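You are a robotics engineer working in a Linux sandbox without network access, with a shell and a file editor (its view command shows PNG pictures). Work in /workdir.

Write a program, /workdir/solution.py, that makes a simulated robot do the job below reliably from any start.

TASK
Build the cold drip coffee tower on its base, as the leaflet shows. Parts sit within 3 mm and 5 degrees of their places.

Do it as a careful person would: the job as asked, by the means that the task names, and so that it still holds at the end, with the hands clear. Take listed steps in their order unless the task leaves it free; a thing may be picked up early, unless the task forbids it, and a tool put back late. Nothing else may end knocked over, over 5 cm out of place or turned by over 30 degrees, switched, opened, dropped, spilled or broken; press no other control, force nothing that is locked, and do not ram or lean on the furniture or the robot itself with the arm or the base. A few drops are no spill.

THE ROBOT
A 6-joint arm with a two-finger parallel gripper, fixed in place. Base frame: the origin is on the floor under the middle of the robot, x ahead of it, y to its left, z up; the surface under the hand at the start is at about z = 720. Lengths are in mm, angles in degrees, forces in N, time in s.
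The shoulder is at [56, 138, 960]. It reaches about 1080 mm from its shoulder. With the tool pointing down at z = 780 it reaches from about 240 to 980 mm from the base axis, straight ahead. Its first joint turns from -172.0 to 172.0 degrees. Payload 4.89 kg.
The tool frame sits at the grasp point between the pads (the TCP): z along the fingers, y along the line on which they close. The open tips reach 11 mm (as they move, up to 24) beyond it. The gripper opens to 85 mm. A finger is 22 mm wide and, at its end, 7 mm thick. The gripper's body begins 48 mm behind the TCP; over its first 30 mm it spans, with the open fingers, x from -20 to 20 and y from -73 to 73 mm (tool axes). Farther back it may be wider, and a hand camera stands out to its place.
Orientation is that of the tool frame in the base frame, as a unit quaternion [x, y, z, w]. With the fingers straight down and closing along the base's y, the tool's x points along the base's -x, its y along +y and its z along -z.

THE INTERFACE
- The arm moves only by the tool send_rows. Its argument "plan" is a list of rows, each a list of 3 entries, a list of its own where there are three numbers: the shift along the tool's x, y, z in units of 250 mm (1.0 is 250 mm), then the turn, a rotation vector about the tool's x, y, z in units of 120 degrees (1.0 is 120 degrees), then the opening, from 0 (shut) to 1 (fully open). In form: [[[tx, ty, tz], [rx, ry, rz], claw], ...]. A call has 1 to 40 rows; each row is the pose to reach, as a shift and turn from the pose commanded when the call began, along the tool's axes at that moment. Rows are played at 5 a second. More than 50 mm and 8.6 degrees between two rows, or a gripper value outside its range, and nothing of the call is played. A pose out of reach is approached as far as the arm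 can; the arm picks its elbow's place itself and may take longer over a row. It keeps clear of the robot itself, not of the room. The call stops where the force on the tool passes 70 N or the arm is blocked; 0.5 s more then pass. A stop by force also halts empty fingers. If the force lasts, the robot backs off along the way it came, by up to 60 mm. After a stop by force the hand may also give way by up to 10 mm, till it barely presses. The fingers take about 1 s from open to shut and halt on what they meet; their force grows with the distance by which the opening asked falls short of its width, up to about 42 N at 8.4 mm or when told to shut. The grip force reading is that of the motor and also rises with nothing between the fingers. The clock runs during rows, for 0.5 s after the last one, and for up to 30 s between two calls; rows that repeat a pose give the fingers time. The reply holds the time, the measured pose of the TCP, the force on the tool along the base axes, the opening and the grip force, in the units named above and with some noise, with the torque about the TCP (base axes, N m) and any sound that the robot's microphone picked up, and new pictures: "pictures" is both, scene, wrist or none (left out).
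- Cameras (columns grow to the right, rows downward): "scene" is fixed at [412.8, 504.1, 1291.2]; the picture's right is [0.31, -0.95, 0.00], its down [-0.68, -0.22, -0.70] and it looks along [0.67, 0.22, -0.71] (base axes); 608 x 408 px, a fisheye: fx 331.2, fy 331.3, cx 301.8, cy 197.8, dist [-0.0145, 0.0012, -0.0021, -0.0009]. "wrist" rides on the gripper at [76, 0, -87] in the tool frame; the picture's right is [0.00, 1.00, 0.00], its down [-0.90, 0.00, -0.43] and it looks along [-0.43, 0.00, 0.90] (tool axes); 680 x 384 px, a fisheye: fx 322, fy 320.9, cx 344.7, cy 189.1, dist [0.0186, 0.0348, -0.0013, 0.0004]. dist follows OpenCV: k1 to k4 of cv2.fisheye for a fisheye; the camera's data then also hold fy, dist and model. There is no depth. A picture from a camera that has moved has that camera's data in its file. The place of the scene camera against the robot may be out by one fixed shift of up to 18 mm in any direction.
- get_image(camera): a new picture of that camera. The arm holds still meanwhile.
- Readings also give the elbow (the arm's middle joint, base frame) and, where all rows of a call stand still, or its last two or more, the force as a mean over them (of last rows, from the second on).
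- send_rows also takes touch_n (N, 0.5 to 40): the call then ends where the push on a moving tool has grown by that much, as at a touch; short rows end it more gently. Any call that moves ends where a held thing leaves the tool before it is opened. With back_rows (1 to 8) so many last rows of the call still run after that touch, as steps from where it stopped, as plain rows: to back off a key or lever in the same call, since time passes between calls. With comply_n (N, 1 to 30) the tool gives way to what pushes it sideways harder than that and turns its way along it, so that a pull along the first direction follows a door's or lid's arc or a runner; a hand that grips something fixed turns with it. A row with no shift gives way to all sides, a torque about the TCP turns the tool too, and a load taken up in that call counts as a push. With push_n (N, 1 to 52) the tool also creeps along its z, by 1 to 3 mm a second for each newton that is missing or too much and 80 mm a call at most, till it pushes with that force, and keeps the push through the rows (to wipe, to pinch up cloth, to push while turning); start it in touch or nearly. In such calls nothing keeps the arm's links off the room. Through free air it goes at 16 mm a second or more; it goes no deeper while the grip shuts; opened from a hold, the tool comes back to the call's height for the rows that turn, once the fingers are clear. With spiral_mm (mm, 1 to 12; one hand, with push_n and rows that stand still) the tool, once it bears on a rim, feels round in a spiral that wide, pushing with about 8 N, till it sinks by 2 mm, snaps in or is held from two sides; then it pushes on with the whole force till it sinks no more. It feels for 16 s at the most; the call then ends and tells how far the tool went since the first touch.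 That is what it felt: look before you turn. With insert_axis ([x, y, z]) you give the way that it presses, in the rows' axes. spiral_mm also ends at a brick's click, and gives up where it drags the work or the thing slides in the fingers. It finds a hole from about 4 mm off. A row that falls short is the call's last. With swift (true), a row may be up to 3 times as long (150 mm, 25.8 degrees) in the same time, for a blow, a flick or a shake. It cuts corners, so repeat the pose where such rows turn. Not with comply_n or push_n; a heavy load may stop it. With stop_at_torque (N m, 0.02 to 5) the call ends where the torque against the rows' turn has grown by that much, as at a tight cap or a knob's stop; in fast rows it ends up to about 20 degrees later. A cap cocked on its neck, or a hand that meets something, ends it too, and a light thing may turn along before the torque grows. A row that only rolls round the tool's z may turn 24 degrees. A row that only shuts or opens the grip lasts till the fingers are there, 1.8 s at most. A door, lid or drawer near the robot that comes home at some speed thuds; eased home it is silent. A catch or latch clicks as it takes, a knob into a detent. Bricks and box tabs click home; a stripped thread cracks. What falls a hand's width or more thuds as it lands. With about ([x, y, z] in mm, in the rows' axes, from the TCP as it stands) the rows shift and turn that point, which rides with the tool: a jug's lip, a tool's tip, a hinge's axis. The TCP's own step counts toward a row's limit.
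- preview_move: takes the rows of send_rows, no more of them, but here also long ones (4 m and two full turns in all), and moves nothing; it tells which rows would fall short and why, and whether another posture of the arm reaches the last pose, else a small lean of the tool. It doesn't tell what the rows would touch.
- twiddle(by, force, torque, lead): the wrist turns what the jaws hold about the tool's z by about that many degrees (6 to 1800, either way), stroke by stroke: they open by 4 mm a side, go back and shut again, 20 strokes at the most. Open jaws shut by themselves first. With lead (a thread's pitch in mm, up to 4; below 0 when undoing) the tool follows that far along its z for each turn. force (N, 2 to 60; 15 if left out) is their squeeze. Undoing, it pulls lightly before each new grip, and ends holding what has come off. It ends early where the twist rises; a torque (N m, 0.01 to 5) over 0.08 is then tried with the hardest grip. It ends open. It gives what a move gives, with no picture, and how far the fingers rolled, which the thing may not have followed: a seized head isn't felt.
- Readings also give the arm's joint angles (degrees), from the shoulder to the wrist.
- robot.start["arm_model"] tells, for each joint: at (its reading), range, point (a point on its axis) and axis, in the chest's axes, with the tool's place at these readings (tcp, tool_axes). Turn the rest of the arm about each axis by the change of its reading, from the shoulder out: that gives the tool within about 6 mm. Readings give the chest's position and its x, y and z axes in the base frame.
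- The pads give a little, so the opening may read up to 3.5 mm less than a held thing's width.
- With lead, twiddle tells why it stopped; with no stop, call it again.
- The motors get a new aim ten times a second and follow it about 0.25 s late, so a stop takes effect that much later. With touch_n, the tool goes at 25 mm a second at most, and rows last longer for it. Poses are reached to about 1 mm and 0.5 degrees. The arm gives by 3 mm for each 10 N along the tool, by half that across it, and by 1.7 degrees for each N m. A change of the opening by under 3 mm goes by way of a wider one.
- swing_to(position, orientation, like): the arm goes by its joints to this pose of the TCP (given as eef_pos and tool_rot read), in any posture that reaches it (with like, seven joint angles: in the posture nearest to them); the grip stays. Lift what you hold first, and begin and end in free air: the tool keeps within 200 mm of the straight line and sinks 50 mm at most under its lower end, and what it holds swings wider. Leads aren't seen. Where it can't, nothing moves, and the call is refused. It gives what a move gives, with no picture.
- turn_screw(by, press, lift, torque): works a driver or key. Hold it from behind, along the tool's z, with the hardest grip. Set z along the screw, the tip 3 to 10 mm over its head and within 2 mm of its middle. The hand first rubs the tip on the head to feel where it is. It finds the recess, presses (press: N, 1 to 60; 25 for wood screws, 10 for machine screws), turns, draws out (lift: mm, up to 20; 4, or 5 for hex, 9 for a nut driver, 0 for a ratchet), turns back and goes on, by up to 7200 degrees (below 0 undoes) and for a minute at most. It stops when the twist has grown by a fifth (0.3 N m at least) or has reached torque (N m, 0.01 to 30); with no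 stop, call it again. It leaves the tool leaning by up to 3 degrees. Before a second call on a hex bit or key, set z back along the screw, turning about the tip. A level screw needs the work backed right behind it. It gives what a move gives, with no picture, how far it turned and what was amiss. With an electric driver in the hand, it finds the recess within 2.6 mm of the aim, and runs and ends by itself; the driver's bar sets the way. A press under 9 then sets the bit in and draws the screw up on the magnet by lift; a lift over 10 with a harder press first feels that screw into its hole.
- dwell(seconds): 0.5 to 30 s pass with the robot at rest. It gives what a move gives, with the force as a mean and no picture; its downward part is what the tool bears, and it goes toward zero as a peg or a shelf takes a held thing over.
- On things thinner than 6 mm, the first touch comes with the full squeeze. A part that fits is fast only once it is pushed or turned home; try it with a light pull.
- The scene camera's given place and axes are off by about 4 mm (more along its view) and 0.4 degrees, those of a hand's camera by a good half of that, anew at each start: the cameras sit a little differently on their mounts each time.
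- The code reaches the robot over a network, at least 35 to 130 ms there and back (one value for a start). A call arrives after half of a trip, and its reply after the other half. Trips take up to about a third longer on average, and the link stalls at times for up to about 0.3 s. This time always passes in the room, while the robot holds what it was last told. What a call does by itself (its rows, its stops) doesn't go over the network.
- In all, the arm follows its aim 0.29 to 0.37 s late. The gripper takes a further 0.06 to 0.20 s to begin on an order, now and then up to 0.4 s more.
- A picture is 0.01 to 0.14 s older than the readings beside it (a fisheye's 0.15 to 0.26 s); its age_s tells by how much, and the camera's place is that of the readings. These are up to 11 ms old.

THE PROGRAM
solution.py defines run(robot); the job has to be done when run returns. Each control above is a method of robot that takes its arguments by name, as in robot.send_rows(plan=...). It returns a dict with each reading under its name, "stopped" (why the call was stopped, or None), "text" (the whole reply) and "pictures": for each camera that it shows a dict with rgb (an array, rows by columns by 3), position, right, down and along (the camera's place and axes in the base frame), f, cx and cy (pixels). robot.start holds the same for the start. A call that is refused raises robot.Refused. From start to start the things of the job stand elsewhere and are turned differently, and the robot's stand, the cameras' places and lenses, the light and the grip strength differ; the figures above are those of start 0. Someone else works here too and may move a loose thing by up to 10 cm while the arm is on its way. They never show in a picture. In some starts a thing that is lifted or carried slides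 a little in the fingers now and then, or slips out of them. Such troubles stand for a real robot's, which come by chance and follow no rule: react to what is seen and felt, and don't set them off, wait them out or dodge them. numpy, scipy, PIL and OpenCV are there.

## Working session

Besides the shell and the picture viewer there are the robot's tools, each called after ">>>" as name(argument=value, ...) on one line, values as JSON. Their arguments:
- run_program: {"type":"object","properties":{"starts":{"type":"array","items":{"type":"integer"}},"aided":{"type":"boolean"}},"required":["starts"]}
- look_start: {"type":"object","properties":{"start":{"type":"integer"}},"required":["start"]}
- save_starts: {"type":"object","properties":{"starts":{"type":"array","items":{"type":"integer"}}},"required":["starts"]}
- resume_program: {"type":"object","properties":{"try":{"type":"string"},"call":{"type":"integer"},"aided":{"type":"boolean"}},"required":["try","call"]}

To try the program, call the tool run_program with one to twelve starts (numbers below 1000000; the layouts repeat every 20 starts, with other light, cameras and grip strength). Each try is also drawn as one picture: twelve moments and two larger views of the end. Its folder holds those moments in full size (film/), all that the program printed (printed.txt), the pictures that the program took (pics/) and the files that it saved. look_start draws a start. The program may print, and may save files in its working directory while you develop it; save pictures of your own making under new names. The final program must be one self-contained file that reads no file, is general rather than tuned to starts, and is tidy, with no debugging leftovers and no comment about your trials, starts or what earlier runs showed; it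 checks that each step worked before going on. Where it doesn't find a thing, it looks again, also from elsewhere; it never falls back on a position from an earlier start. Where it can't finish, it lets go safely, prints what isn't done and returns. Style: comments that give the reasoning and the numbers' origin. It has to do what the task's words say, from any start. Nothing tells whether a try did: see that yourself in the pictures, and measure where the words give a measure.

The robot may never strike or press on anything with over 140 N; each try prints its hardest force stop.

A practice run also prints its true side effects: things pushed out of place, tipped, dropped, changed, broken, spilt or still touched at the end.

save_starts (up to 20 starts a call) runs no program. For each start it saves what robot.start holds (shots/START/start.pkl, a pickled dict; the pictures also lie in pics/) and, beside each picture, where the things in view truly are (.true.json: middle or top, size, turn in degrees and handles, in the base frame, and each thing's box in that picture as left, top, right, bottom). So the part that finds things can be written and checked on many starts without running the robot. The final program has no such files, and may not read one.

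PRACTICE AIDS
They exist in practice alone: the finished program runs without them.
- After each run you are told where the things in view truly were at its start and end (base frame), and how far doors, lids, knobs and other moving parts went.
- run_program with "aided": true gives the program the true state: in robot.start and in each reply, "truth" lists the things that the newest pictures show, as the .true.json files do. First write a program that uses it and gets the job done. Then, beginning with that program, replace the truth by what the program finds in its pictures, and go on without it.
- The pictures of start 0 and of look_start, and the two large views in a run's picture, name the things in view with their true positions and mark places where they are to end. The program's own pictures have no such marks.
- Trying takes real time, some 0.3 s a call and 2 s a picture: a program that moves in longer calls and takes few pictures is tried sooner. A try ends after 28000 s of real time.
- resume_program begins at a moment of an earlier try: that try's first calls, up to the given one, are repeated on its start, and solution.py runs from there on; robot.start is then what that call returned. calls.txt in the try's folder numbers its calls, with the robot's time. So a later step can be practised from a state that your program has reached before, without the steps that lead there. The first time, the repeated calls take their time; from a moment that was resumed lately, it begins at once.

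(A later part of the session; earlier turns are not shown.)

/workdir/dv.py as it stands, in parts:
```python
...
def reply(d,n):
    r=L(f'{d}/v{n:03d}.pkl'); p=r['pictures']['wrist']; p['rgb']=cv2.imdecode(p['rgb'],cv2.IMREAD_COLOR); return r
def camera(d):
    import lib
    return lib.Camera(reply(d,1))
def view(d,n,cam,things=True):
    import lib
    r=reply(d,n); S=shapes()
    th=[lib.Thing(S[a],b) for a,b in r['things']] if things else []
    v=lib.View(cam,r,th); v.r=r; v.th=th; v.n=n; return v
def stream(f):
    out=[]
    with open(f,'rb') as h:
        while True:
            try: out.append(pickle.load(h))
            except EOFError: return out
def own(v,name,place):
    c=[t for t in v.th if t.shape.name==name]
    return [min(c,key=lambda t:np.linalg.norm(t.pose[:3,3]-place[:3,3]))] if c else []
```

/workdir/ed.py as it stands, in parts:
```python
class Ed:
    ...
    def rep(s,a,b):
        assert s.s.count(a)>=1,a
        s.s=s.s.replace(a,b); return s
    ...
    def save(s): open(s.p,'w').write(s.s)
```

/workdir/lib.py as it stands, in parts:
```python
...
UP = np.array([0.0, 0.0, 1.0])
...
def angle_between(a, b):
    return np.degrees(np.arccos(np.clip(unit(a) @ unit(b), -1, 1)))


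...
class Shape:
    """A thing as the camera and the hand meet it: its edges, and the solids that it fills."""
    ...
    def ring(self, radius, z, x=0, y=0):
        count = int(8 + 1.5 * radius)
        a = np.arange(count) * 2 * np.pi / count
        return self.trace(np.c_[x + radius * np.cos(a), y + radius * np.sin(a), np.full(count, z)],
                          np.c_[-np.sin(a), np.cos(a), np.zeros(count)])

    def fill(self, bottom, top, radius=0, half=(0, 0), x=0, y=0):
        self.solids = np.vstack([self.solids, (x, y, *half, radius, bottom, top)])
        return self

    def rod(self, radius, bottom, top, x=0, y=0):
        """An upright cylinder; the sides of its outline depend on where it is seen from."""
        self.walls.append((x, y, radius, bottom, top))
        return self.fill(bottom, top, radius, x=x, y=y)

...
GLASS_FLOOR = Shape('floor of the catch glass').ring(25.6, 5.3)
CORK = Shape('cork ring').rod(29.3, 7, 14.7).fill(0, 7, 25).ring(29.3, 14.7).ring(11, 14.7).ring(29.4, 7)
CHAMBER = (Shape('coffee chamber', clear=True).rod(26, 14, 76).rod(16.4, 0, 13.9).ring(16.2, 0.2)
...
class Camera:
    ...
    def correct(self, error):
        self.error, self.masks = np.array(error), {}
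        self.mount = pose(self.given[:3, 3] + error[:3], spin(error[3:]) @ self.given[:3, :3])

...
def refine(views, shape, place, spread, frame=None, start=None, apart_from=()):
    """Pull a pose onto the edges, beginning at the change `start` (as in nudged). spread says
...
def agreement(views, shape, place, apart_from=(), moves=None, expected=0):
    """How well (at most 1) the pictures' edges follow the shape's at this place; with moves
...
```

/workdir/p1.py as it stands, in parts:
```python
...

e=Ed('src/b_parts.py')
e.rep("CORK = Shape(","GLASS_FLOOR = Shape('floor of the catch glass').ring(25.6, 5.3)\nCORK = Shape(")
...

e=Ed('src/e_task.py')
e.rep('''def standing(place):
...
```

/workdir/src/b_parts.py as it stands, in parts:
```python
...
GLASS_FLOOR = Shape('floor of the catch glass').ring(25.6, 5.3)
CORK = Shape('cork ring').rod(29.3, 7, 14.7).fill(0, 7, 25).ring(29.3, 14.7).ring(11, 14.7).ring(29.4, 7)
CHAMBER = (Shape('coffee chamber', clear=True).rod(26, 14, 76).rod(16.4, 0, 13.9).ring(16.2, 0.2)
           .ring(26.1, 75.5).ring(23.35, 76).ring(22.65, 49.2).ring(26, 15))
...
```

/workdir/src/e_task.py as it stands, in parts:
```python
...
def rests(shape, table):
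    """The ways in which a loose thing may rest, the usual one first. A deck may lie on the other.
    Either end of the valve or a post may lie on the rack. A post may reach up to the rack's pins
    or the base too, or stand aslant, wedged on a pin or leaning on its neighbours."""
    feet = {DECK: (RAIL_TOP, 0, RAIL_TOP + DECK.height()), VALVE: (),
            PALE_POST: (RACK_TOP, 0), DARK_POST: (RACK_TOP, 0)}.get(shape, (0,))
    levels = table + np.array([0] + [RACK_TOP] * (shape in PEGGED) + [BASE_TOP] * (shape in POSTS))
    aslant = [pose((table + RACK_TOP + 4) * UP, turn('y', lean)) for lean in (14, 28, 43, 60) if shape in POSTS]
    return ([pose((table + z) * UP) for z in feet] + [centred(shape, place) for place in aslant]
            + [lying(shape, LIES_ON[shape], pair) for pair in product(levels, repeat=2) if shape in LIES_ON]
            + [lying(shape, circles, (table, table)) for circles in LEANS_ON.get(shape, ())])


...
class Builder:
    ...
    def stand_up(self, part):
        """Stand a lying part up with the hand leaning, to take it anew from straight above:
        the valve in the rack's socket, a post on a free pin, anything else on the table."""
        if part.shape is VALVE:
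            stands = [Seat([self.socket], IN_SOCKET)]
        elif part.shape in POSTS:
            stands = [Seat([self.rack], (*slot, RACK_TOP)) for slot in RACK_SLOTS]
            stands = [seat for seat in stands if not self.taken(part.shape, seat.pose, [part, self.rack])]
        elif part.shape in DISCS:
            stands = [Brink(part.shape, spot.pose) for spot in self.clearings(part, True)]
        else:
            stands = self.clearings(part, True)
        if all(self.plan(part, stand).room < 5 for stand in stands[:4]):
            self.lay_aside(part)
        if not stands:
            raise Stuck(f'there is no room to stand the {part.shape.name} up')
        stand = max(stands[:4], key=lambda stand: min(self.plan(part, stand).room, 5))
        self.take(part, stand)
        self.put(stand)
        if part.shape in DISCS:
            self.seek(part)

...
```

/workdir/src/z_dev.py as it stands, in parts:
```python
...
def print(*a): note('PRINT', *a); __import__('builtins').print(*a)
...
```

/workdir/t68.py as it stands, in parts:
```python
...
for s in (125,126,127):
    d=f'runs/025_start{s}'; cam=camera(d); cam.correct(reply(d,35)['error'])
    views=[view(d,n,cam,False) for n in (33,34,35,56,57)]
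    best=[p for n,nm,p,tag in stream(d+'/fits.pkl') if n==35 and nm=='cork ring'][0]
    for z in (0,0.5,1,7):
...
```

View /workdir/v/a.png

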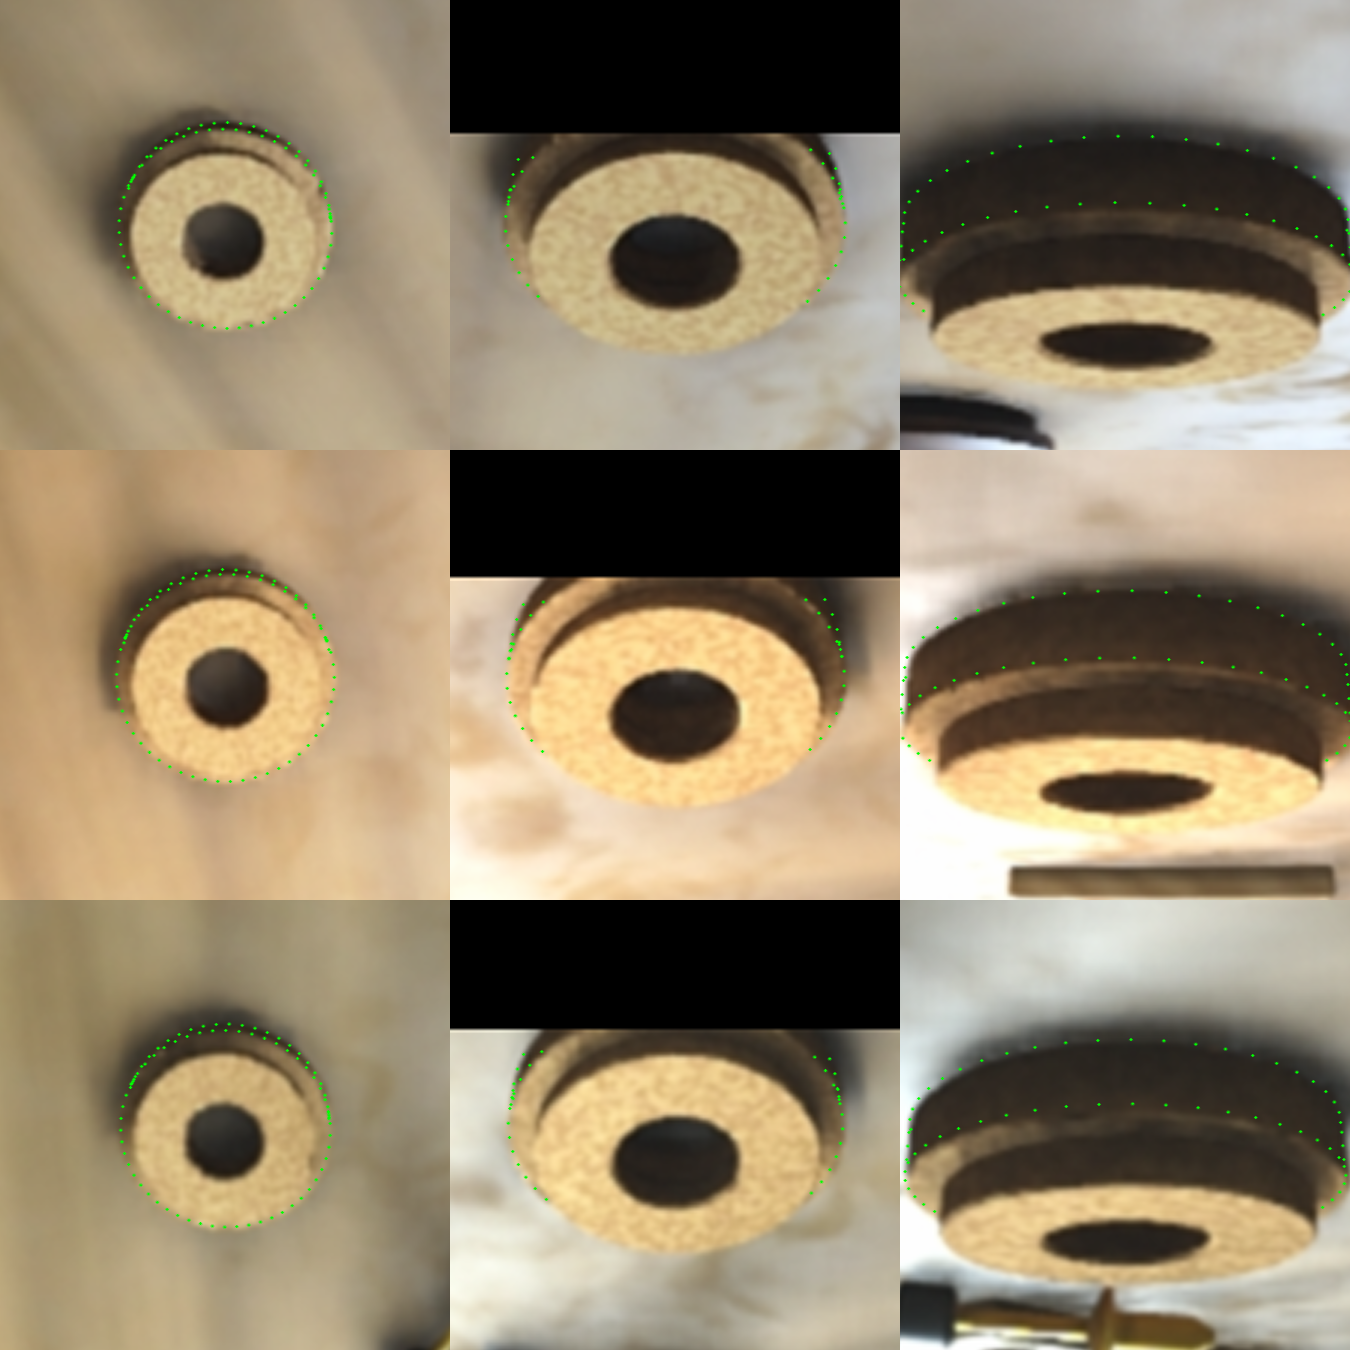

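```bash
cd /workdir && cat > t69.py <<'E'
from lib import *
from dv import *
C2=(Shape('cork ring').rod(29.3, 7, 14.7).fill(0, 7, 24.7).ring(29.3, 14.7).ring(11, 14.7).ring(29.4, 7).ring(24.5,0).ring(11,0))
for s in (125,126,127,129):
    d=f'runs/025_start{s}'; cam=camera(d); cam.correct(reply(d,35)['error'])
    for n,nm,p,tag in stream(d+'/fits.pkl'):
        if nm!='cork ring': continue
        v=view(d,n,cam); o=own(v,nm,p)
        a=refine([v],CORK,p,(2,2,0,0,0,0),None,None,o); b=refine([v],C2,p,(2,2,0,0,0,0),None,None,o)
        print(s,n,tag,round(angle_between(p[:3,2],UP)),'%.2f %.2f'%(agreement([v],CORK,a,o),agreement([v],C2,b,o)),(b-a)[:3,3])
E
python3 t69.py | awk 'NR%1==0' | head -70
```

```text
125 26 spot 0 0.82 0.82 [0. 0. 0.]
125 35 spot 180 0.63 0.73 [ 0.23 -0.12  0.  ]
125 55 fit 180 0.68 0.77 [ 0.22 -0.19  0.  ]
125 56 fit 180 0.47 0.70 [-0.29  0.15  0.  ]
125 57 fit 179 0.46 0.70 [-0.78  0.41  0.01]
125 57 fit 179 0.56 0.71 [-0.28  0.17  0.01]
125 63 spot 180 0.63 0.72 [ 0.2  -0.14  0.  ]
125 64 fit 180 0.45 0.69 [-0.29  0.16  0.  ]
125 65 fit 179 0.56 0.72 [-0.39  0.21  0.  ]
125 65 fit 179 0.61 0.73 [-0.24  0.11  0.  ]
125 71 spot 180 0.72 0.77 [-0.14 -0.04  0.  ]
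125 72 fit 180 0.49 0.70 [-0.08  0.53  0.  ]
125 73 fit 179 0.43 0.69 [-0.64  0.73  0.01]
125 73 fit 179 0.50 0.68 [-0.53  0.63  0.01]
125 74 hold 66 0.47 0.64 [-0.05  0.11  0.16]
125 80 spot 0 0.84 0.84 [0. 0. 0.]
125 81 spot 0 0.83 0.83 [0. 0. 0.]
125 82 fit 0 0.71 0.71 [0. 0. 0.]
125 82 fit 0 0.71 0.71 [0. 0. 0.]
125 83 hold 0 0.66 0.67 [-0.06  0.01 -0.  ]
125 84 hold 1 0.67 0.68 [0.02 0.02 0.  ]
125 85 hold 0 0.63 0.63 [0. 0. 0.]
125 86 hold 1 0.71 0.71 [0. 0. 0.]
125 87 hold 0 0.64 0.64 [0. 0. 0.]
125 88 inspect 0 0.72 0.72 [0. 0. 0.]
125 89 inspect 0 0.84 0.84 [0. 0. 0.]
126 26 spot 0 0.83 0.83 [0. 0. 0.]
126 35 spot 180 0.68 0.75 [-0.31  0.11  0.  ]
126 56 fit 180 0.50 0.72 [-0.22 -0.48 -0.  ]
126 57 fit 180 0.49 0.73 [-1.04 -0.61 -0.  ]
126 57 fit 180 0.59 0.73 [-0.6  -0.39 -0.  ]
126 58 hold 66 0.52 0.59 [0.09 0.2  0.49]
126 64 spot 0 0.82 0.82 [0. 0. 0.]
126 65 spot 0 0.83 0.83 [0. 0. 0.]
126 66 fit 0 0.77 0.77 [0. 0. 0.]
126 66 fit 0 0.77 0.77 [0. 0. 0.]
126 67 hold 0 0.70 0.70 [0. 0. 0.]
126 68 hold 0 0.74 0.74 [0. 0. 0.]
126 69 inspect 0 0.71 0.71 [0. 0. 0.]
126 70 inspect 0 0.84 0.84 [0. 0. 0.]
127 26 spot 0 0.81 0.81 [0. 0. 0.]
127 35 spot 180 0.63 0.69 [-0.03  0.06  0.  ]
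127 55 fit 180 0.48 0.66 [-0.21 -0.03 -0.  ]
127 56 fit 180 0.44 0.72 [-0.55 -0.23 -0.  ]
127 57 fit 180 0.41 0.69 [-0.78 -0.43 -0.  ]
127 57 fit 180 0.49 0.72 [-0.56 -0.34 -0.  ]
127 58 hold 68 0.63 0.37 [ 0.08 -0.07 -0.12]
127 59 hold 180 0.47 0.29 [-0.13 -0.44  0.  ]
127 60 fit 178 0.57 0.40 [-0.22  0.05 -0.01]
127 61 fit 178 0.38 0.32 [0.3  0.02 0.01]
127 61 fit 178 0.38 0.32 [0.53 0.17 0.01]
127 67 spot 180 0.63 0.70 [-0.09  0.05  0.  ]
127 68 fit 180 0.52 0.72 [-0.39 -0.37  0.  ]
127 69 fit 180 0.44 0.70 [-0.64 -0.37  0.  ]
127 69 fit 179 0.50 0.71 [-0.36 -0.24  0.  ]
127 70 hold 66 0.52 0.60 [0.08 0.09 0.25]
127 76 spot 0 0.80 0.80 [0. 0. 0.]
127 77 spot 0 0.84 0.84 [0. 0. 0.]
127 78 fit 0 0.77 0.77 [0. 0. 0.]
127 78 fit 0 0.77 0.77 [0. 0. 0.]
127 79 hold 1 0.73 0.73 [0. 0. 0.]
127 80 hold 1 0.75 0.75 [0. 0. 0.]
127 81 hold 1 0.73 0.73 [0. 0. 0.]
127 82 hold 1 0.68 0.68 [0. 0. 0.]
127 83 hold 1 0.74 0.74 [0. 0. 0.]
127 84 inspect 0 0.62 0.62 [0. 0. 0.]
127 85 inspect 0 0.86 0.86 [0. 0. 0.]
129 26 spot 0 0.83 0.83 [0. 0. 0.]
129 35 spot 180 0.67 0.75 [-0.1   0.05  0.  ]
129 55 fit 180 0.63 0.75 [-0.02 -0.03  0.  ]
```

```bash
cd /workdir && cat > p11.py <<'E'
from ed import Ed
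e=Ed('src/b_parts.py')
e.rep("""CORK = Shape('cork ring').rod(29.3, 7, 14.7).fill(0, 7, 25).ring(29.3, 14.7).ring(11, 14.7).ring(29.4, 7)
""","""CORK = (Shape('cork ring').rod(29.3, 7, 14.7).fill(0, 7, 25)
        .ring(29.3, 14.7).ring(11, 14.7).ring(29.4, 7).ring(24.5, 0).ring(11, 0))
""")
e.save()
e=Ed('src/e_task.py')
e.rep('''    """The ways in which a loose thing may rest, the usual one first. A deck may lie on the other.
    Either end of the valve or a post may lie on the rack. A post may reach up to the rack's pins
    or the base too, or stand aslant, wedged on a pin or leaning on its neighbours."""''',
'''    """The ways in which a loose thing may rest, the usual one first. A deck may lie on the other,
    and a disc on its top. Either end of the valve or a post may lie on the rack. A post may reach up
    to the rack's pins or the base too, or stand aslant, wedged on a pin or leaning on its neighbours."""''')
e.rep('''        the valve in the rack's socket, a post on a free pin, anything else on the table."""''',
'''        the valve in the rack's socket, a post on a free pin, anything else on the table.
        A disc is let fall onto its foot, so it has to be found again."""''')
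e.save()
E
python3 p11.py && cp -r src src_v9 && ./build.sh final && awk 'length>120' solution.py | wc -l; grep -nE 'DEV|note\(|keep\(|pickle|truth' solution.py; wc -l solution.py; cp solution.py final_c.py
```

```text
0
1788 solution.py
```

>>> run_program(starts=[200,201,202,203,204,205,206,207,208,209,210,211])

```text
start 200: the program ran to its end; ended at 910 s after 531 calls; force stops 0; side effects: none; picture: runs/026_start200/film.png
truly, at the start (base frame, mm): tower base middle [628.0, 375.0, 737.0], turned -37.0 degrees; pale post middle [415.0, 553.0, 786.0], turned -53.0 degrees; pale post middle [488.0, 544.0, 786.0], turned -53.0 degrees; pale post middle [498.0, 617.0, 786.0], turned -53.0 degrees; pale post middle [571.0, 607.0, 786.0], turned -53.0 degrees; holed deck middle [678.0, 532.0, 737.0], turned -44.0 degrees; dark post middle [447.0, 512.0, 786.0], turned -53.0 degrees; dark post middle [457.0, 585.0, 786.0], turned -53.0 degrees; dark post middle [529.0, 575.0, 786.0], turned -53.0 degrees; dark post middle [539.0, 648.0, 786.0], turned -53.0 degrees; holed deck middle [790.0, 423.0, 737.0], turned -44.0 degrees; catch glass middle [859.0, 235.0, 753.0], turned -143.0 degrees; cork ring middle [732.0, 255.0, 727.0], turned -16.0 degrees; coffee chamber middle [423.0, 340.0, 758.0], turned 53.0 degrees; drip spreader middle [562.0, 492.0, 740.0], turned 39.0 degrees; water reservoir middle [652.0, 153.0, 757.0], turned 75.0 degrees
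truly, at the end (base frame, mm): tower base middle [628.0, 375.0, 737.0], turned -37.0 degrees; pale post middle [644.0, 313.0, 797.0], turned -120.0 degrees; pale post middle [612.0, 437.0, 797.0], turned -105.0 degrees; pale post middle [564.0, 373.0, 797.0], turned -105.0 degrees; holed deck middle [628.0, 375.0, 834.0], turned -37.0 degrees; dark post middle [644.0, 312.0, 895.0], turned -75.0 degrees; dark post middle [564.0, 373.0, 896.0], turned -60.0 degrees; dark post middle [693.0, 377.0, 895.0], turned -75.0 degrees; dark post middle [612.0, 437.0, 895.0], turned -61.0 degrees; holed deck middle [628.0, 375.0, 944.0], turned -36.0 degrees; catch glass middle [629.0, 375.0, 767.0], turned -129.0 degrees; coffee chamber middle [629.0, 375.0, 863.0], turned 37.0 degrees; drip spreader middle [630.0, 374.0, 894.0], turned 70.0 degrees; water reservoir middle [628.0, 375.0, 974.0], turned 91.0 degrees; drip valve middle [628.0, 375.0, 967.0], turned 79.0 degrees; walnut lid middle [629.0, 375.0, 1020.0], turned 84.0 degrees
The tower is built.

start 201: the program ran to its end; ended at 924 s after 507 calls; force stops 0; side effects: none; picture: runs/026_start201/film.png
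truly, at the start (base frame, mm): tower base middle [541.0, 278.0, 737.0], turned -42.0 degrees; pale post middle [275.0, 303.0, 786.0], turned -50.0 degrees; pale post middle [348.0, 296.0, 786.0], turned -50.0 degrees; pale post middle [355.0, 369.0, 786.0], turned -50.0 degrees; pale post middle [429.0, 362.0, 786.0], turned -50.0 degrees; holed deck middle [617.0, 416.0, 737.0], turned -45.0 degrees; dark post middle [308.0, 263.0, 786.0], turned -50.0 degrees; dark post middle [315.0, 336.0, 786.0], turned -50.0 degrees; dark post middle [388.0, 329.0, 786.0], turned -50.0 degrees; dark post middle [395.0, 402.0, 786.0], turned -50.0 degrees; holed deck middle [727.0, 305.0, 737.0], turned -45.0 degrees; catch glass middle [552.0, 91.0, 753.0], turned 47.0 degrees; cork ring middle [658.0, 45.0, 727.0], turned 125.0 degrees; coffee chamber middle [489.0, 141.0, 758.0], turned 24.0 degrees; drip spreader middle [294.0, 412.0, 740.0], turned 144.0 degrees; water reservoir middle [623.0, 178.0, 757.0], turned 128.0 degrees
truly, at the end (base frame, mm): tower base middle [541.0, 278.0, 737.0], turned -42.0 degrees; pale post middle [551.0, 215.0, 797.0], turned -30.0 degrees; pale post middle [531.0, 342.0, 797.0], turned -30.0 degrees; pale post middle [477.0, 283.0, 797.0], turned -30.0 degrees; pale post middle [606.0, 274.0, 797.0], turned -30.0 degrees; holed deck middle [541.0, 279.0, 834.0], turned -43.0 degrees; dark post middle [477.0, 283.0, 895.0], turned -61.0 degrees; dark post middle [551.0, 215.0, 896.0], turned -74.0 degrees; dark post middle [606.0, 274.0, 896.0], turned -60.0 degrees; dark post middle [531.0, 342.0, 896.0], turned -61.0 degrees; holed deck middle [541.0, 278.0, 944.0], turned -43.0 degrees; catch glass middle [543.0, 279.0, 767.0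], turned 62.0 degrees; cork ring middle [542.0, 279.0, 801.0], turned 156.0 degrees; coffee chamber middle [541.0, 279.0, 863.0], turned 39.0 degrees; drip spreader middle [541.0, 279.0, 894.0], turned 114.0 degrees; water reservoir middle [541.0, 278.0, 974.0], turned 38.0 degrees
The tower is built.

start 202: the program ran to its end; ended at 939 s after 542 calls; force stops 0; side effects: none; picture: runs/026_start202/film.png
truly, at the start (base frame, mm): tower base middle [532.0, 341.0, 737.0], turned -63.0 degrees; pale post middle [317.0, 450.0, 786.0], turned -46.0 degrees; pale post middle [390.0, 449.0, 786.0], turned -46.0 degrees; pale post middle [392.0, 523.0, 786.0], turned -46.0 degrees; pale post middle [465.0, 521.0, 786.0], turned -46.0 degrees; holed deck middle [617.0, 486.0, 737.0], turned -45.0 degrees; dark post middle [353.0, 413.0, 786.0], turned -46.0 degrees; dark post middle [354.0, 486.0, 786.0], turned -46.0 degrees; dark post middle [428.0, 485.0, 786.0], turned -46.0 degrees; dark post middle [429.0, 559.0, 786.0], turned -46.0 degrees; holed deck middle [727.0, 376.0, 737.0], turned -45.0 degrees; catch glass middle [392.0, 279.0, 753.0], turned -171.0 degrees; cork ring middle [469.0, 182.0, 727.0], turned -128.0 degrees; coffee chamber middle [296.0, 205.0, 758.0], turned -100.0 degrees; drip spreader middle [583.0, 202.0, 740.0], turned 136.0 degrees; water reservoir middle [768.0, 224.0, 757.0], turned 51.0 degrees
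truly, at the end (base frame, mm): tower base middle [532.0, 341.0, 737.0], turned -63.0 degrees; pale post middle [519.0, 279.0, 797.0], turned -120.0 degrees; pale post middle [474.0, 368.0, 797.0], turned -15.0 degrees; pale post middle [591.0, 315.0, 797.0], turned -30.0 degrees; holed deck middle [532.0, 342.0, 834.0], turned -63.0 degrees; dark post middle [474.0, 368.0, 895.0], turned -60.0 degrees; dark post middle [519.0, 279.0, 895.0], turned -75.0 degrees; dark post middle [545.0, 405.0, 895.0], turned -60.0 degrees; dark post middle [591.0, 315.0, 895.0], turned -87.0 degrees; holed deck middle [533.0, 341.0, 944.0], turned -63.0 degrees; catch glass middle [533.0, 342.0, 767.0], turned -155.0 degrees; coffee chamber middle [533.0, 341.0, 863.0], turned -10.0 degrees; drip spreader middle [533.0, 341.0, 894.0], turned 167.0 degrees; water reservoir middle [533.0, 341.0, 974.0], turned 81.0 degrees; drip valve middle [533.0, 341.0, 966.0], turned 109.0 degrees; walnut lid middle [533.0, 340.0, 1019.0], turned 178.0 degrees
lid: it slipped out of the fingers; trying again
The tower is built.

start 203: the program ran to its end; ended at 919 s after 515 calls; force stops 0; side effects: none; picture: runs/026_start203/film.png
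truly, at the start (base frame, mm): tower base middle [645.0, 252.0, 737.0], turned -38.0 degrees; pale post middle [436.0, 331.0, 786.0], turned -45.0 degrees; pale post middle [509.0, 331.0, 786.0], turned -45.0 degrees; pale post middle [509.0, 404.0, 786.0], turned -45.0 degrees; pale post middle [583.0, 404.0, 786.0], turned -45.0 degrees; holed deck middle [723.0, 380.0, 737.0], turned -45.0 degrees; dark post middle [472.0, 294.0, 786.0], turned -45.0 degrees; dark post middle [472.0, 368.0, 786.0], turned -45.0 degrees; dark post middle [546.0, 368.0, 786.0], turned -45.0 degrees; dark post middle [546.0, 441.0, 786.0], turned -45.0 degrees; holed deck middle [833.0, 270.0, 737.0], turned -45.0 degrees; catch glass middle [711.0, -74.0, 753.0], turned -163.0 degrees; cork ring middle [791.0, 166.0, 727.0], turned 136.0 degrees; coffee chamber middle [549.0, 135.0, 758.0], turned 122.0 degrees; drip spreader middle [426.0, 409.0, 740.0], turned 133.0 degrees; water reservoir middle [687.0, 102.0, 757.0], turned 137.0 degrees
truly, at the end (base frame, mm): tower base middle [645.0, 252.0, 737.0], turned -38.0 degrees; pale post middle [630.0, 314.0, 797.0], turned -30.0 degrees; pale post middle [580.0, 251.0, 797.0], turned -30.0 degrees; pale post middle [709.0, 252.0, 797.0], turned -30.0 degrees; holed deck middle [645.0, 252.0, 834.0], turned 142.0 degrees; dark post middle [630.0, 314.0, 895.0], turned -45.0 degrees; dark post middle [709.0, 251.0, 895.0], turned -60.0 degrees; dark post middle [580.0, 251.0, 895.0], turned -60.0 degrees; holed deck middle [644.0, 252.0, 944.0], turned -38.0 degrees; catch glass middle [645.0, 252.0, 767.0], turned -133.0 degrees; coffee chamber middle [645.0, 252.0, 863.0], turned 136.0 degrees; drip spreader middle [645.0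, 251.0, 894.0], turned 148.0 degrees; water reservoir middle [645.0, 252.0, 974.0], turned 167.0 degrees; drip valve middle [644.0, 252.0, 966.0], turned -154.0 degrees; walnut lid middle [645.0, 251.0, 1019.0], turned -157.0 degrees; shelf rest middle [778.0, 325.0, 726.0], turned -45.0 degrees
The tower is built.

start 204: the program ran to its end; ended at 897 s after 508 calls; force stops 0; side effects: none; picture: runs/026_start204/film.png
truly, at the start (base frame, mm): tower base middle [558.0, 256.0, 737.0], turned -36.0 degrees; pale post middle [283.0, 430.0, 786.0], turned -42.0 degrees; pale post middle [356.0, 434.0, 786.0], turned -42.0 degrees; pale post middle [352.0, 508.0, 786.0], turned -42.0 degrees; pale post middle [425.0, 512.0, 786.0], turned -42.0 degrees; holed deck middle [571.0, 458.0, 737.0], turned -46.0 degrees; dark post middle [321.0, 395.0, 786.0], turned -42.0 degrees; dark post middle [317.0, 469.0, 786.0], turned -42.0 degrees; dark post middle [391.0, 473.0, 786.0], turned -42.0 degrees; dark post middle [387.0, 546.0, 786.0], turned -42.0 degrees; holed deck middle [679.0, 346.0, 737.0], turned -46.0 degrees; catch glass middle [421.0, 315.0, 753.0], turned -74.0 degrees; cork ring middle [663.0, 173.0, 727.0], turned -47.0 degrees; coffee chamber middle [587.0, 92.0, 758.0], turned -169.0 degrees; drip spreader middle [449.0, 420.0, 740.0], turned -42.0 degrees; water reservoir middle [772.0, 206.0, 757.0], turned 82.0 degrees
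truly, at the end (base frame, mm): tower base middle [559.0, 256.0, 737.0], turned -36.0 degrees; pale post middle [575.0, 194.0, 797.0], turned -45.0 degrees; pale post middle [495.0, 253.0, 797.0], turned -41.0 degrees; holed deck middle [559.0, 255.0, 834.0], turned 144.0 degrees; dark post middle [575.0, 194.0, 895.0], turned -75.0 degrees; dark post middle [495.0, 252.0, 895.0], turned -75.0 degrees; dark post middle [623.0, 258.0, 895.0], turned -75.0 degrees; dark post middle [542.0, 318.0, 895.0], turned -75.0 degrees; holed deck middle [558.0, 255.0, 944.0], turned 144.0 degrees; catch glass middle [559.0, 257.0, 767.0], turned -89.0 degrees; coffee chamber middle [559.0, 256.0, 863.0], turned -154.0 degrees; drip spreader middle [560.0, 256.0, 894.0], turned -42.0 degrees; water reservoir middle [559.0, 256.0, 974.0], turned 82.0 degrees; walnut lid middle [558.0, 256.0, 1019.0], turned 161.0 degrees; shelf rest middle [625.0, 402.0, 726.0], turned -46.0 degrees
The tower is built.

start 205: the program ran to its end; ended at 1022 s after 564 calls; force stops 0; side effects: none; picture: runs/026_start205/film.png
truly, at the start (base frame, mm): tower base middle [633.0, 156.0, 737.0], turned -39.0 degrees; pale post middle [400.0, 296.0, 786.0], turned -45.0 degrees; pale post middle [474.0, 296.0, 786.0], turned -45.0 degrees; pale post middle [474.0, 369.0, 786.0], turned -45.0 degrees; pale post middle [547.0, 369.0, 786.0], turned -45.0 degrees; holed deck middle [672.0, 348.0, 737.0], turned -51.0 degrees; dark post middle [437.0, 259.0, 786.0], turned -45.0 degrees; dark post middle [437.0, 332.0, 786.0], turned -45.0 degrees; dark post middle [511.0, 332.0, 786.0], turned -45.0 degrees; dark post middle [511.0, 406.0, 786.0], turned -45.0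 degrees; holed deck middle [771.0, 227.0, 737.0], turned -51.0 degrees; catch glass middle [779.0, 43.0, 753.0], turned -97.0 degrees; cork ring middle [593.0, -19.0, 727.0], turned 114.0 degrees; coffee chamber middle [476.0, 193.0, 758.0], turned -42.0 degrees; drip spreader middle [499.0, 115.0, 740.0], turned 60.0 degrees; water reservoir middle [632.0, -112.0, 757.0], turned 113.0 degrees
truly, at the end (base frame, mm): tower base middle [633.0, 156.0, 737.0], turned -39.0 degrees; pale post middle [619.0, 218.0, 797.0], turned -30.0 degrees; pale post middle [569.0, 156.0, 797.0], turned -45.0 degrees; pale post middle [697.0, 155.0, 797.0], turned -45.0 degrees; holed deck middle [634.0, 155.0, 834.0], turned -39.0 degrees; dark post middle [569.0, 156.0, 895.0], turned -61.0 degrees; dark post middle [647.0, 94.0, 895.0], turned -75.0 degrees; dark post middle [697.0, 155.0, 895.0], turned -60.0 degrees; dark post middle [620.0, 218.0, 895.0], turned -60.0 degrees; holed deck middle [633.0, 155.0, 944.0], turned 141.0 degrees; catch glass middle [634.0, 156.0, 767.0], turned -97.0 degrees; coffee chamber middle [633.0, 155.0, 863.0], turned -42.0 degrees; drip spreader middle [633.0, 154.0, 894.0], turned 60.0 degrees; water reservoir middle [633.0, 155.0, 974.0], turned 144.0 degrees; drip valve middle [633.0, 156.0, 966.0], turned -26.0 degrees; walnut lid middle [633.0, 155.0, 1019.0], turned 169.0 degrees
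cork ring: the fingers met something; trying again
deck: it slipped out of the fingers; trying again
The tower is built.

start 206: the program ran to its end; ended at 911 s after 530 calls; force stops 0; side effects: none; picture: runs/026_start206/film.png
truly, at the start (base frame, mm): tower base middle [442.0, 223.0, 737.0], turned 44.0 degrees; pale post middle [318.0, 508.0, 786.0], turned -59.0 degrees; pale post middle [390.0, 490.0, 786.0], turned -59.0 degrees; pale post middle [408.0, 561.0, 786.0], turned -59.0 degrees; pale post middle [479.0, 543.0, 786.0], turned -59.0 degrees; holed deck middle [652.0, 522.0, 737.0], turned -45.0 degrees; dark post middle [345.0, 463.0, 786.0], turned -59.0 degrees; dark post middle [363.0, 534.0, 786.0], turned -59.0 degrees; dark post middle [434.0, 516.0, 786.0], turned -59.0 degrees; dark post middle [453.0, 587.0, 786.0], turned -59.0 degrees; holed deck middle [762.0, 412.0, 737.0], turned -45.0 degrees; catch glass middle [701.0, 291.0, 753.0], turned 93.0 degrees; cork ring middle [626.0, 191.0, 727.0], turned -17.0 degrees; coffee chamber middle [570.0, 113.0, 758.0], turned 49.0 degrees; drip spreader middle [581.0, 722.0, 740.0], turned 145.0 degrees; water reservoir middle [598.0, 351.0, 757.0], turned 0.0 degrees
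truly, at the end (base frame, mm): tower base middle [442.0, 223.0, 737.0], turned 44.0 degrees; pale post middle [434.0, 160.0, 797.0], turned -135.0 degrees; pale post middle [506.0, 228.0, 797.0], turned -120.0 degrees; pale post middle [379.0, 217.0, 797.0], turned -120.0 degrees; holed deck middle [442.0, 223.0, 834.0], turned -136.0 degrees; dark post middle [450.0, 286.0, 895.0], turned -91.0 degrees; dark post middle [434.0, 160.0, 895.0], turned -105.0 degrees; dark post middle [379.0, 216.0, 895.0], turned -90.0 degrees; dark post middle [507.0, 228.0, 895.0], turned -89.0 degrees; holed deck middle [443.0, 223.0, 944.0], turned -136.0 degrees; catch glass middle [443.0, 222.0, 767.0], turned 94.0 degrees; coffee chamber middle [442.0, 223.0, 863.0], turned 64.0 degrees; drip spreader middle [443.0, 224.0, 894.0], turned 115.0 degrees; water reservoir middle [443.0, 223.0, 974.0], turned 0.0 degrees; drip valve middle [443.0, 223.0, 966.0], turned 79.0 degrees; walnut lid middle [443.0, 223.0, 1019.0], turned 33.0 degrees
The tower is built.

start 207: the program ran to its end; ended at 911 s after 516 calls; force stops 0; side effects: none; picture: runs/026_start207/film.png
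truly, at the start (base frame, mm): tower base middle [536.0, 287.0, 737.0], turned -41.0 degrees; pale post middle [220.0, 356.0, 786.0], turned -35.0 degrees; pale post middle [292.0, 369.0, 786.0], turned -35.0 degrees; pale post middle [279.0, 441.0, 786.0], turned -35.0 degrees; pale post middle [351.0, 454.0, 786.0], turned -35.0 degrees; holed deck middle [533.0, 489.0, 737.0], turned -44.0 degrees; dark post middle [263.0, 326.0, 786.0], turned -35.0 degrees; dark post middle [249.0, 399.0, 786.0], turned -35.0 degrees; dark post middle [322.0, 412.0, 786.0], turned -35.0 degrees; dark post middle [309.0, 484.0, 786.0], turned -35.0 degrees; holed deck middle [645.0, 380.0, 737.0], turned -44.0 degrees; catch glass middle [701.0, 62.0, 753.0], turned -17.0 degrees; cork ring middle [741.0, 279.0, 727.0], turned -152.0 degrees; coffee chamber middle [463.0, 134.0, 758.0], turned -2.0 degrees; drip spreader middle [338.0, 197.0, 740.0], turned 132.0 degrees; water reservoir middle [634.0, 140.0, 757.0], turned 30.0 degrees
truly, at the end (base frame, mm): tower base middle [536.0, 287.0, 737.0], turned -41.0 degrees; pale post middle [472.0, 290.0, 797.0], turned -30.0 degrees; pale post middle [525.0, 351.0, 797.0], turned -30.0 degrees; pale post middle [600.0, 284.0, 797.0], turned -30.0 degrees; holed deck middle [536.0, 288.0, 834.0], turned 139.0 degrees; dark post middle [472.0, 291.0, 895.0], turned -60.0 degrees; dark post middle [548.0, 224.0, 895.0], turned -60.0 degrees; dark post middle [524.0, 351.0, 895.0], turned -45.0 degrees; dark post middle [600.0, 284.0, 895.0], turned -75.0 degrees; holed deck middle [536.0, 288.0, 944.0], turned 139.0 degrees; catch glass middle [537.0, 288.0, 767.0], turned -2.0 degrees; coffee chamber middle [537.0, 288.0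, 863.0], turned 13.0 degrees; drip spreader middle [537.0, 288.0, 894.0], turned 133.0 degrees; water reservoir middle [537.0, 288.0, 974.0], turned 45.0 degrees; drip valve middle [536.0, 288.0, 966.0], turned 117.0 degrees; walnut lid middle [536.0, 288.0, 1019.0], turned -6.0 degrees
The tower is built.

start 208: the program ran to its end; ended at 904 s after 516 calls; force stops 0; side effects: none; picture: runs/026_start208/film.png
truly, at the start (base frame, mm): tower base middle [420.0, 309.0, 737.0], turned -51.0 degrees; pale post middle [227.0, 390.0, 786.0], turned -29.0 degrees; pale post middle [298.0, 410.0, 786.0], turned -29.0 degrees; pale post middle [278.0, 481.0, 786.0], turned -29.0 degrees; pale post middle [349.0, 501.0, 786.0], turned -29.0 degrees; holed deck middle [511.0, 451.0, 737.0], turned -45.0 degrees; dark post middle [272.0, 365.0, 786.0], turned -29.0 degrees; dark post middle [252.0, 436.0, 786.0], turned -29.0 degrees; dark post middle [323.0, 455.0, 786.0], turned -29.0 degrees; dark post middle [303.0, 526.0, 786.0], turned -29.0 degrees; holed deck middle [621.0, 341.0, 737.0], turned -45.0 degrees; catch glass middle [530.0, 215.0, 753.0], turned 77.0 degrees; cork ring middle [651.0, 168.0, 727.0], turned -98.0 degrees; coffee chamber middle [319.0, 146.0, 758.0], turned 116.0 degrees; drip spreader middle [253.0, 263.0, 740.0], turned 147.0 degrees; water reservoir middle [490.0, 102.0, 757.0], turned -120.0 degrees
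truly, at the end (base frame, mm): tower base middle [420.0, 309.0, 737.0], turned -51.0 degrees; pale post middle [420.0, 245.0, 797.0], turned -30.0 degrees; pale post middle [357.0, 323.0, 797.0], turned -15.0 degrees; pale post middle [420.0, 373.0, 797.0], turned -1.0 degrees; holed deck middle [420.0, 309.0, 834.0], turned 129.0 degrees; dark post middle [420.0, 373.0, 895.0], turned -45.0 degrees; dark post middle [419.0, 245.0, 895.0], turned -62.0 degrees; dark post middle [482.0, 295.0, 895.0], turned -62.0 degrees; dark post middle [358.0, 323.0, 895.0], turned -45.0 degrees; holed deck middle [420.0, 309.0, 944.0], turned -52.0 degrees; coffee chamber middle [420.0, 310.0, 863.0], turned -125.0 degrees; water reservoir middle [421.0, 309.0, 974.0], turned -90.0 degrees; drip valve middle [420.0, 309.0, 966.0], turned 109.0 degrees; walnut lid middle [420.0, 309.0, 1019.0], turned -18.0 degrees; shelf rest middle [566.0, 396.0, 726.0], turned -45.0 degrees
The tower is built.

start 209: the program ran to its end; ended at 980 s after 542 calls; force stops 0; side effects: none; picture: runs/026_start209/film.png
truly, at the start (base frame, mm): tower base middle [577.0, 294.0, 737.0], turned 43.0 degrees; pale post middle [339.0, 460.0, 786.0], turned -42.0 degrees; pale post middle [412.0, 464.0, 786.0], turned -42.0 degrees; pale post middle [408.0, 537.0, 786.0], turned -42.0 degrees; pale post middle [482.0, 541.0, 786.0], turned -42.0 degrees; holed deck middle [617.0, 486.0, 737.0], turned -45.0 degrees; dark post middle [377.0, 425.0, 786.0], turned -42.0 degrees; dark post middle [373.0, 499.0, 786.0], turned -42.0 degrees; dark post middle [447.0, 502.0, 786.0], turned -42.0 degrees; dark post middle [443.0, 576.0, 786.0], turned -42.0 degrees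; holed deck middle [727.0, 376.0, 737.0], turned -45.0 degrees; catch glass middle [595.0, 47.0, 753.0], turned -17.0 degrees; cork ring middle [710.0, 113.0, 727.0], turned -25.0 degrees; coffee chamber middle [411.0, 212.0, 758.0], turned 87.0 degrees; drip spreader middle [423.0, 362.0, 740.0], turned 170.0 degrees; water reservoir middle [683.0, 218.0, 757.0], turned 53.0 degrees
truly, at the end (base frame, mm): tower base middle [577.0, 294.0, 737.0], turned 43.0 degrees; pale post middle [641.0, 300.0, 797.0], turned -30.0 degrees; pale post middle [513.0, 289.0, 797.0], turned -30.0 degrees; pale post middle [567.0, 231.0, 797.0], turned -30.0 degrees; holed deck middle [578.0, 294.0, 834.0], turned -137.0 degrees; dark post middle [640.0, 300.0, 895.0], turned -60.0 degrees; dark post middle [567.0, 230.0, 895.0], turned -75.0 degrees; dark post middle [586.0, 358.0, 895.0], turned -61.0 degrees; dark post middle [512.0, 289.0, 895.0], turned -75.0 degrees; holed deck middle [576.0, 294.0, 944.0], turned 43.0 degrees; catch glass middle [577.0, 295.0, 767.0], turned 13.0 degrees; coffee chamber middle [577.0, 294.0, 863.0], turned 87.0 degrees; drip spreader middle [577.0, 295.0, 894.0], turned -175.0 degrees; water reservoir middle [577.0, 295.0, 974.0], turned -22.0 degrees; drip valve middle [576.0, 295.0, 966.0], turned 95.0 degrees; walnut lid middle [577.0, 294.0, 1019.0], turned 150.0 degrees
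The tower is built.

start 210: the program ran to its end; ended at 951 s after 597 calls; force stops 0; side effects: none; picture: runs/026_start210/film.png
truly, at the start (base frame, mm): tower base middle [464.0, 304.0, 737.0], turned -45.0 degrees; pale post middle [247.0, 475.0, 786.0], turned -45.0 degrees; pale post middle [320.0, 475.0, 786.0], turned -45.0 degrees; pale post middle [320.0, 548.0, 786.0], turned -45.0 degrees; pale post middle [394.0, 548.0, 786.0], turned -45.0 degrees; holed deck middle [590.0, 422.0, 737.0], turned -45.0 degrees; dark post middle [283.0, 438.0, 786.0], turned -45.0 degrees; dark post middle [283.0, 511.0, 786.0], turned -45.0 degrees; dark post middle [357.0, 511.0, 786.0], turned -45.0 degrees; dark post middle [357.0, 585.0, 786.0], turned -45.0 degrees; holed deck middle [700.0, 312.0, 737.0], turned -45.0 degrees; catch glass middle [600.0, 251.0, 753.0], turned 95.0 degrees; cork ring middle [584.0, 41.0, 727.0], turned 36.0 degrees; coffee chamber middle [282.0, 294.0, 758.0], turned 23.0 degrees; drip spreader middle [395.0, 457.0, 740.0], turned -147.0 degrees; water reservoir middle [448.0, 103.0, 757.0], turned 123.0 degrees
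truly, at the end (base frame, mm): tower base middle [464.0, 304.0, 737.0], turned -45.0 degrees; pale post middle [456.0, 367.0, 797.0], turned -105.0 degrees; pale post middle [400.0, 311.0, 797.0], turned -105.0 degrees; holed deck middle [464.0, 303.0, 834.0], turned -45.0 degrees; dark post middle [470.0, 240.0, 895.0], turned -75.0 degrees; dark post middle [400.0, 311.0, 895.0], turned -75.0 degrees; dark post middle [528.0, 297.0, 895.0], turned -75.0 degrees; dark post middle [456.0, 367.0, 895.0], turned -74.0 degrees; holed deck middle [464.0, 303.0, 944.0], turned -45.0 degrees; coffee chamber middle [464.0, 302.0, 863.0], turned 9.0 degrees; water reservoir middle [464.0, 304.0, 974.0], turned 139.0 degrees; drip valve middle [464.0, 304.0, 966.0], turned 101.0 degrees; walnut lid middle [464.0, 304.0, 1019.0], turned -137.0 degrees; shelf rest middle [645.0, 367.0, 726.0], turned -45.0 degrees
The tower is built.

start 211: the program ran to its end; ended at 963 s after 585 calls; force stops 0; side effects: none; picture: runs/026_start211/film.png
truly, at the start (base frame, mm): tower base middle [627.0, 356.0, 737.0], turned -40.0 degrees; pale post middle [377.0, 550.0, 786.0], turned -58.0 degrees; pale post middle [449.0, 533.0, 786.0], turned -58.0 degrees; pale post middle [466.0, 605.0, 786.0], turned -58.0 degrees; pale post middle [537.0, 588.0, 786.0], turned -58.0 degrees; holed deck middle [675.0, 543.0, 737.0], turned -41.0 degrees; dark post middle [405.0, 506.0, 786.0], turned -58.0 degrees; dark post middle [421.0, 578.0, 786.0], turned -58.0 degrees; dark post middle [493.0, 561.0, 786.0], turned -58.0 degrees; dark post middle [510.0, 632.0, 786.0], turned -58.0 degrees; holed deck middle [793.0, 441.0, 737.0], turned -41.0 degrees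; catch glass middle [694.0, 118.0, 753.0], turned -165.0 degrees; cork ring middle [477.0, 279.0, 727.0], turned -39.0 degrees; coffee chamber middle [376.0, 387.0, 758.0], turned -72.0 degrees; drip spreader middle [490.0, 411.0, 740.0], turned -28.0 degrees; water reservoir middle [540.0, 137.0, 757.0], turned 163.0 degrees
truly, at the end (base frame, mm): tower base middle [627.0, 356.0, 737.0], turned -40.0 degrees; pale post middle [614.0, 419.0, 797.0], turned -120.0 degrees; pale post middle [562.0, 357.0, 797.0], turned -105.0 degrees; holed deck middle [626.0, 355.0, 834.0], turned -40.0 degrees; dark post middle [639.0, 292.0, 896.0], turned -90.0 degrees; dark post middle [561.0, 357.0, 896.0], turned -75.0 degrees; dark post middle [691.0, 354.0, 895.0], turned -89.0 degrees; dark post middle [614.0, 419.0, 895.0], turned -75.0 degrees; holed deck middle [627.0, 356.0, 944.0], turned -40.0 degrees; water reservoir middle [627.0, 355.0, 974.0], turned 178.0 degrees; drip valve middle [626.0, 355.0, 967.0], turned 93.0 degrees; walnut lid middle [626.0, 355.0, 1020.0], turned 151.0 degrees; shelf rest middle [734.0, 492.0, 726.0], turned -41.0 degrees
The tower is built.
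```

```bash
cd /workdir && cat t62.py && python3 t62.py 026
```

```text
import sys,glob,cv2,numpy as np
tiles=[]
for d in sorted(glob.glob(f'runs/{sys.argv[1]}_*')):
    ws=sorted(glob.glob(d+'/pics/*wrist.png'))
    a=cv2.imread(ws[-1])[20:330,170:520]
    s=cv2.imread(sorted(glob.glob(d+'/film/*.png'))[-1]); s=cv2.resize(s,(462,310),interpolation=cv2.INTER_AREA)
    t=np.hstack([a,s]); cv2.putText(t,d.split('start')[1],(5,20),0,.7,(0,0,255),2); tiles.append(cv2.resize(t,None,fx=.8,fy=.8,interpolation=cv2.INTER_AREA))
while len(tiles)%3: tiles.append(tiles[0]*0)
cv2.imwrite('v/a.png',np.vstack([np.hstack(tiles[i:i+3]) for i in range(0,len(tiles),3)]))
```

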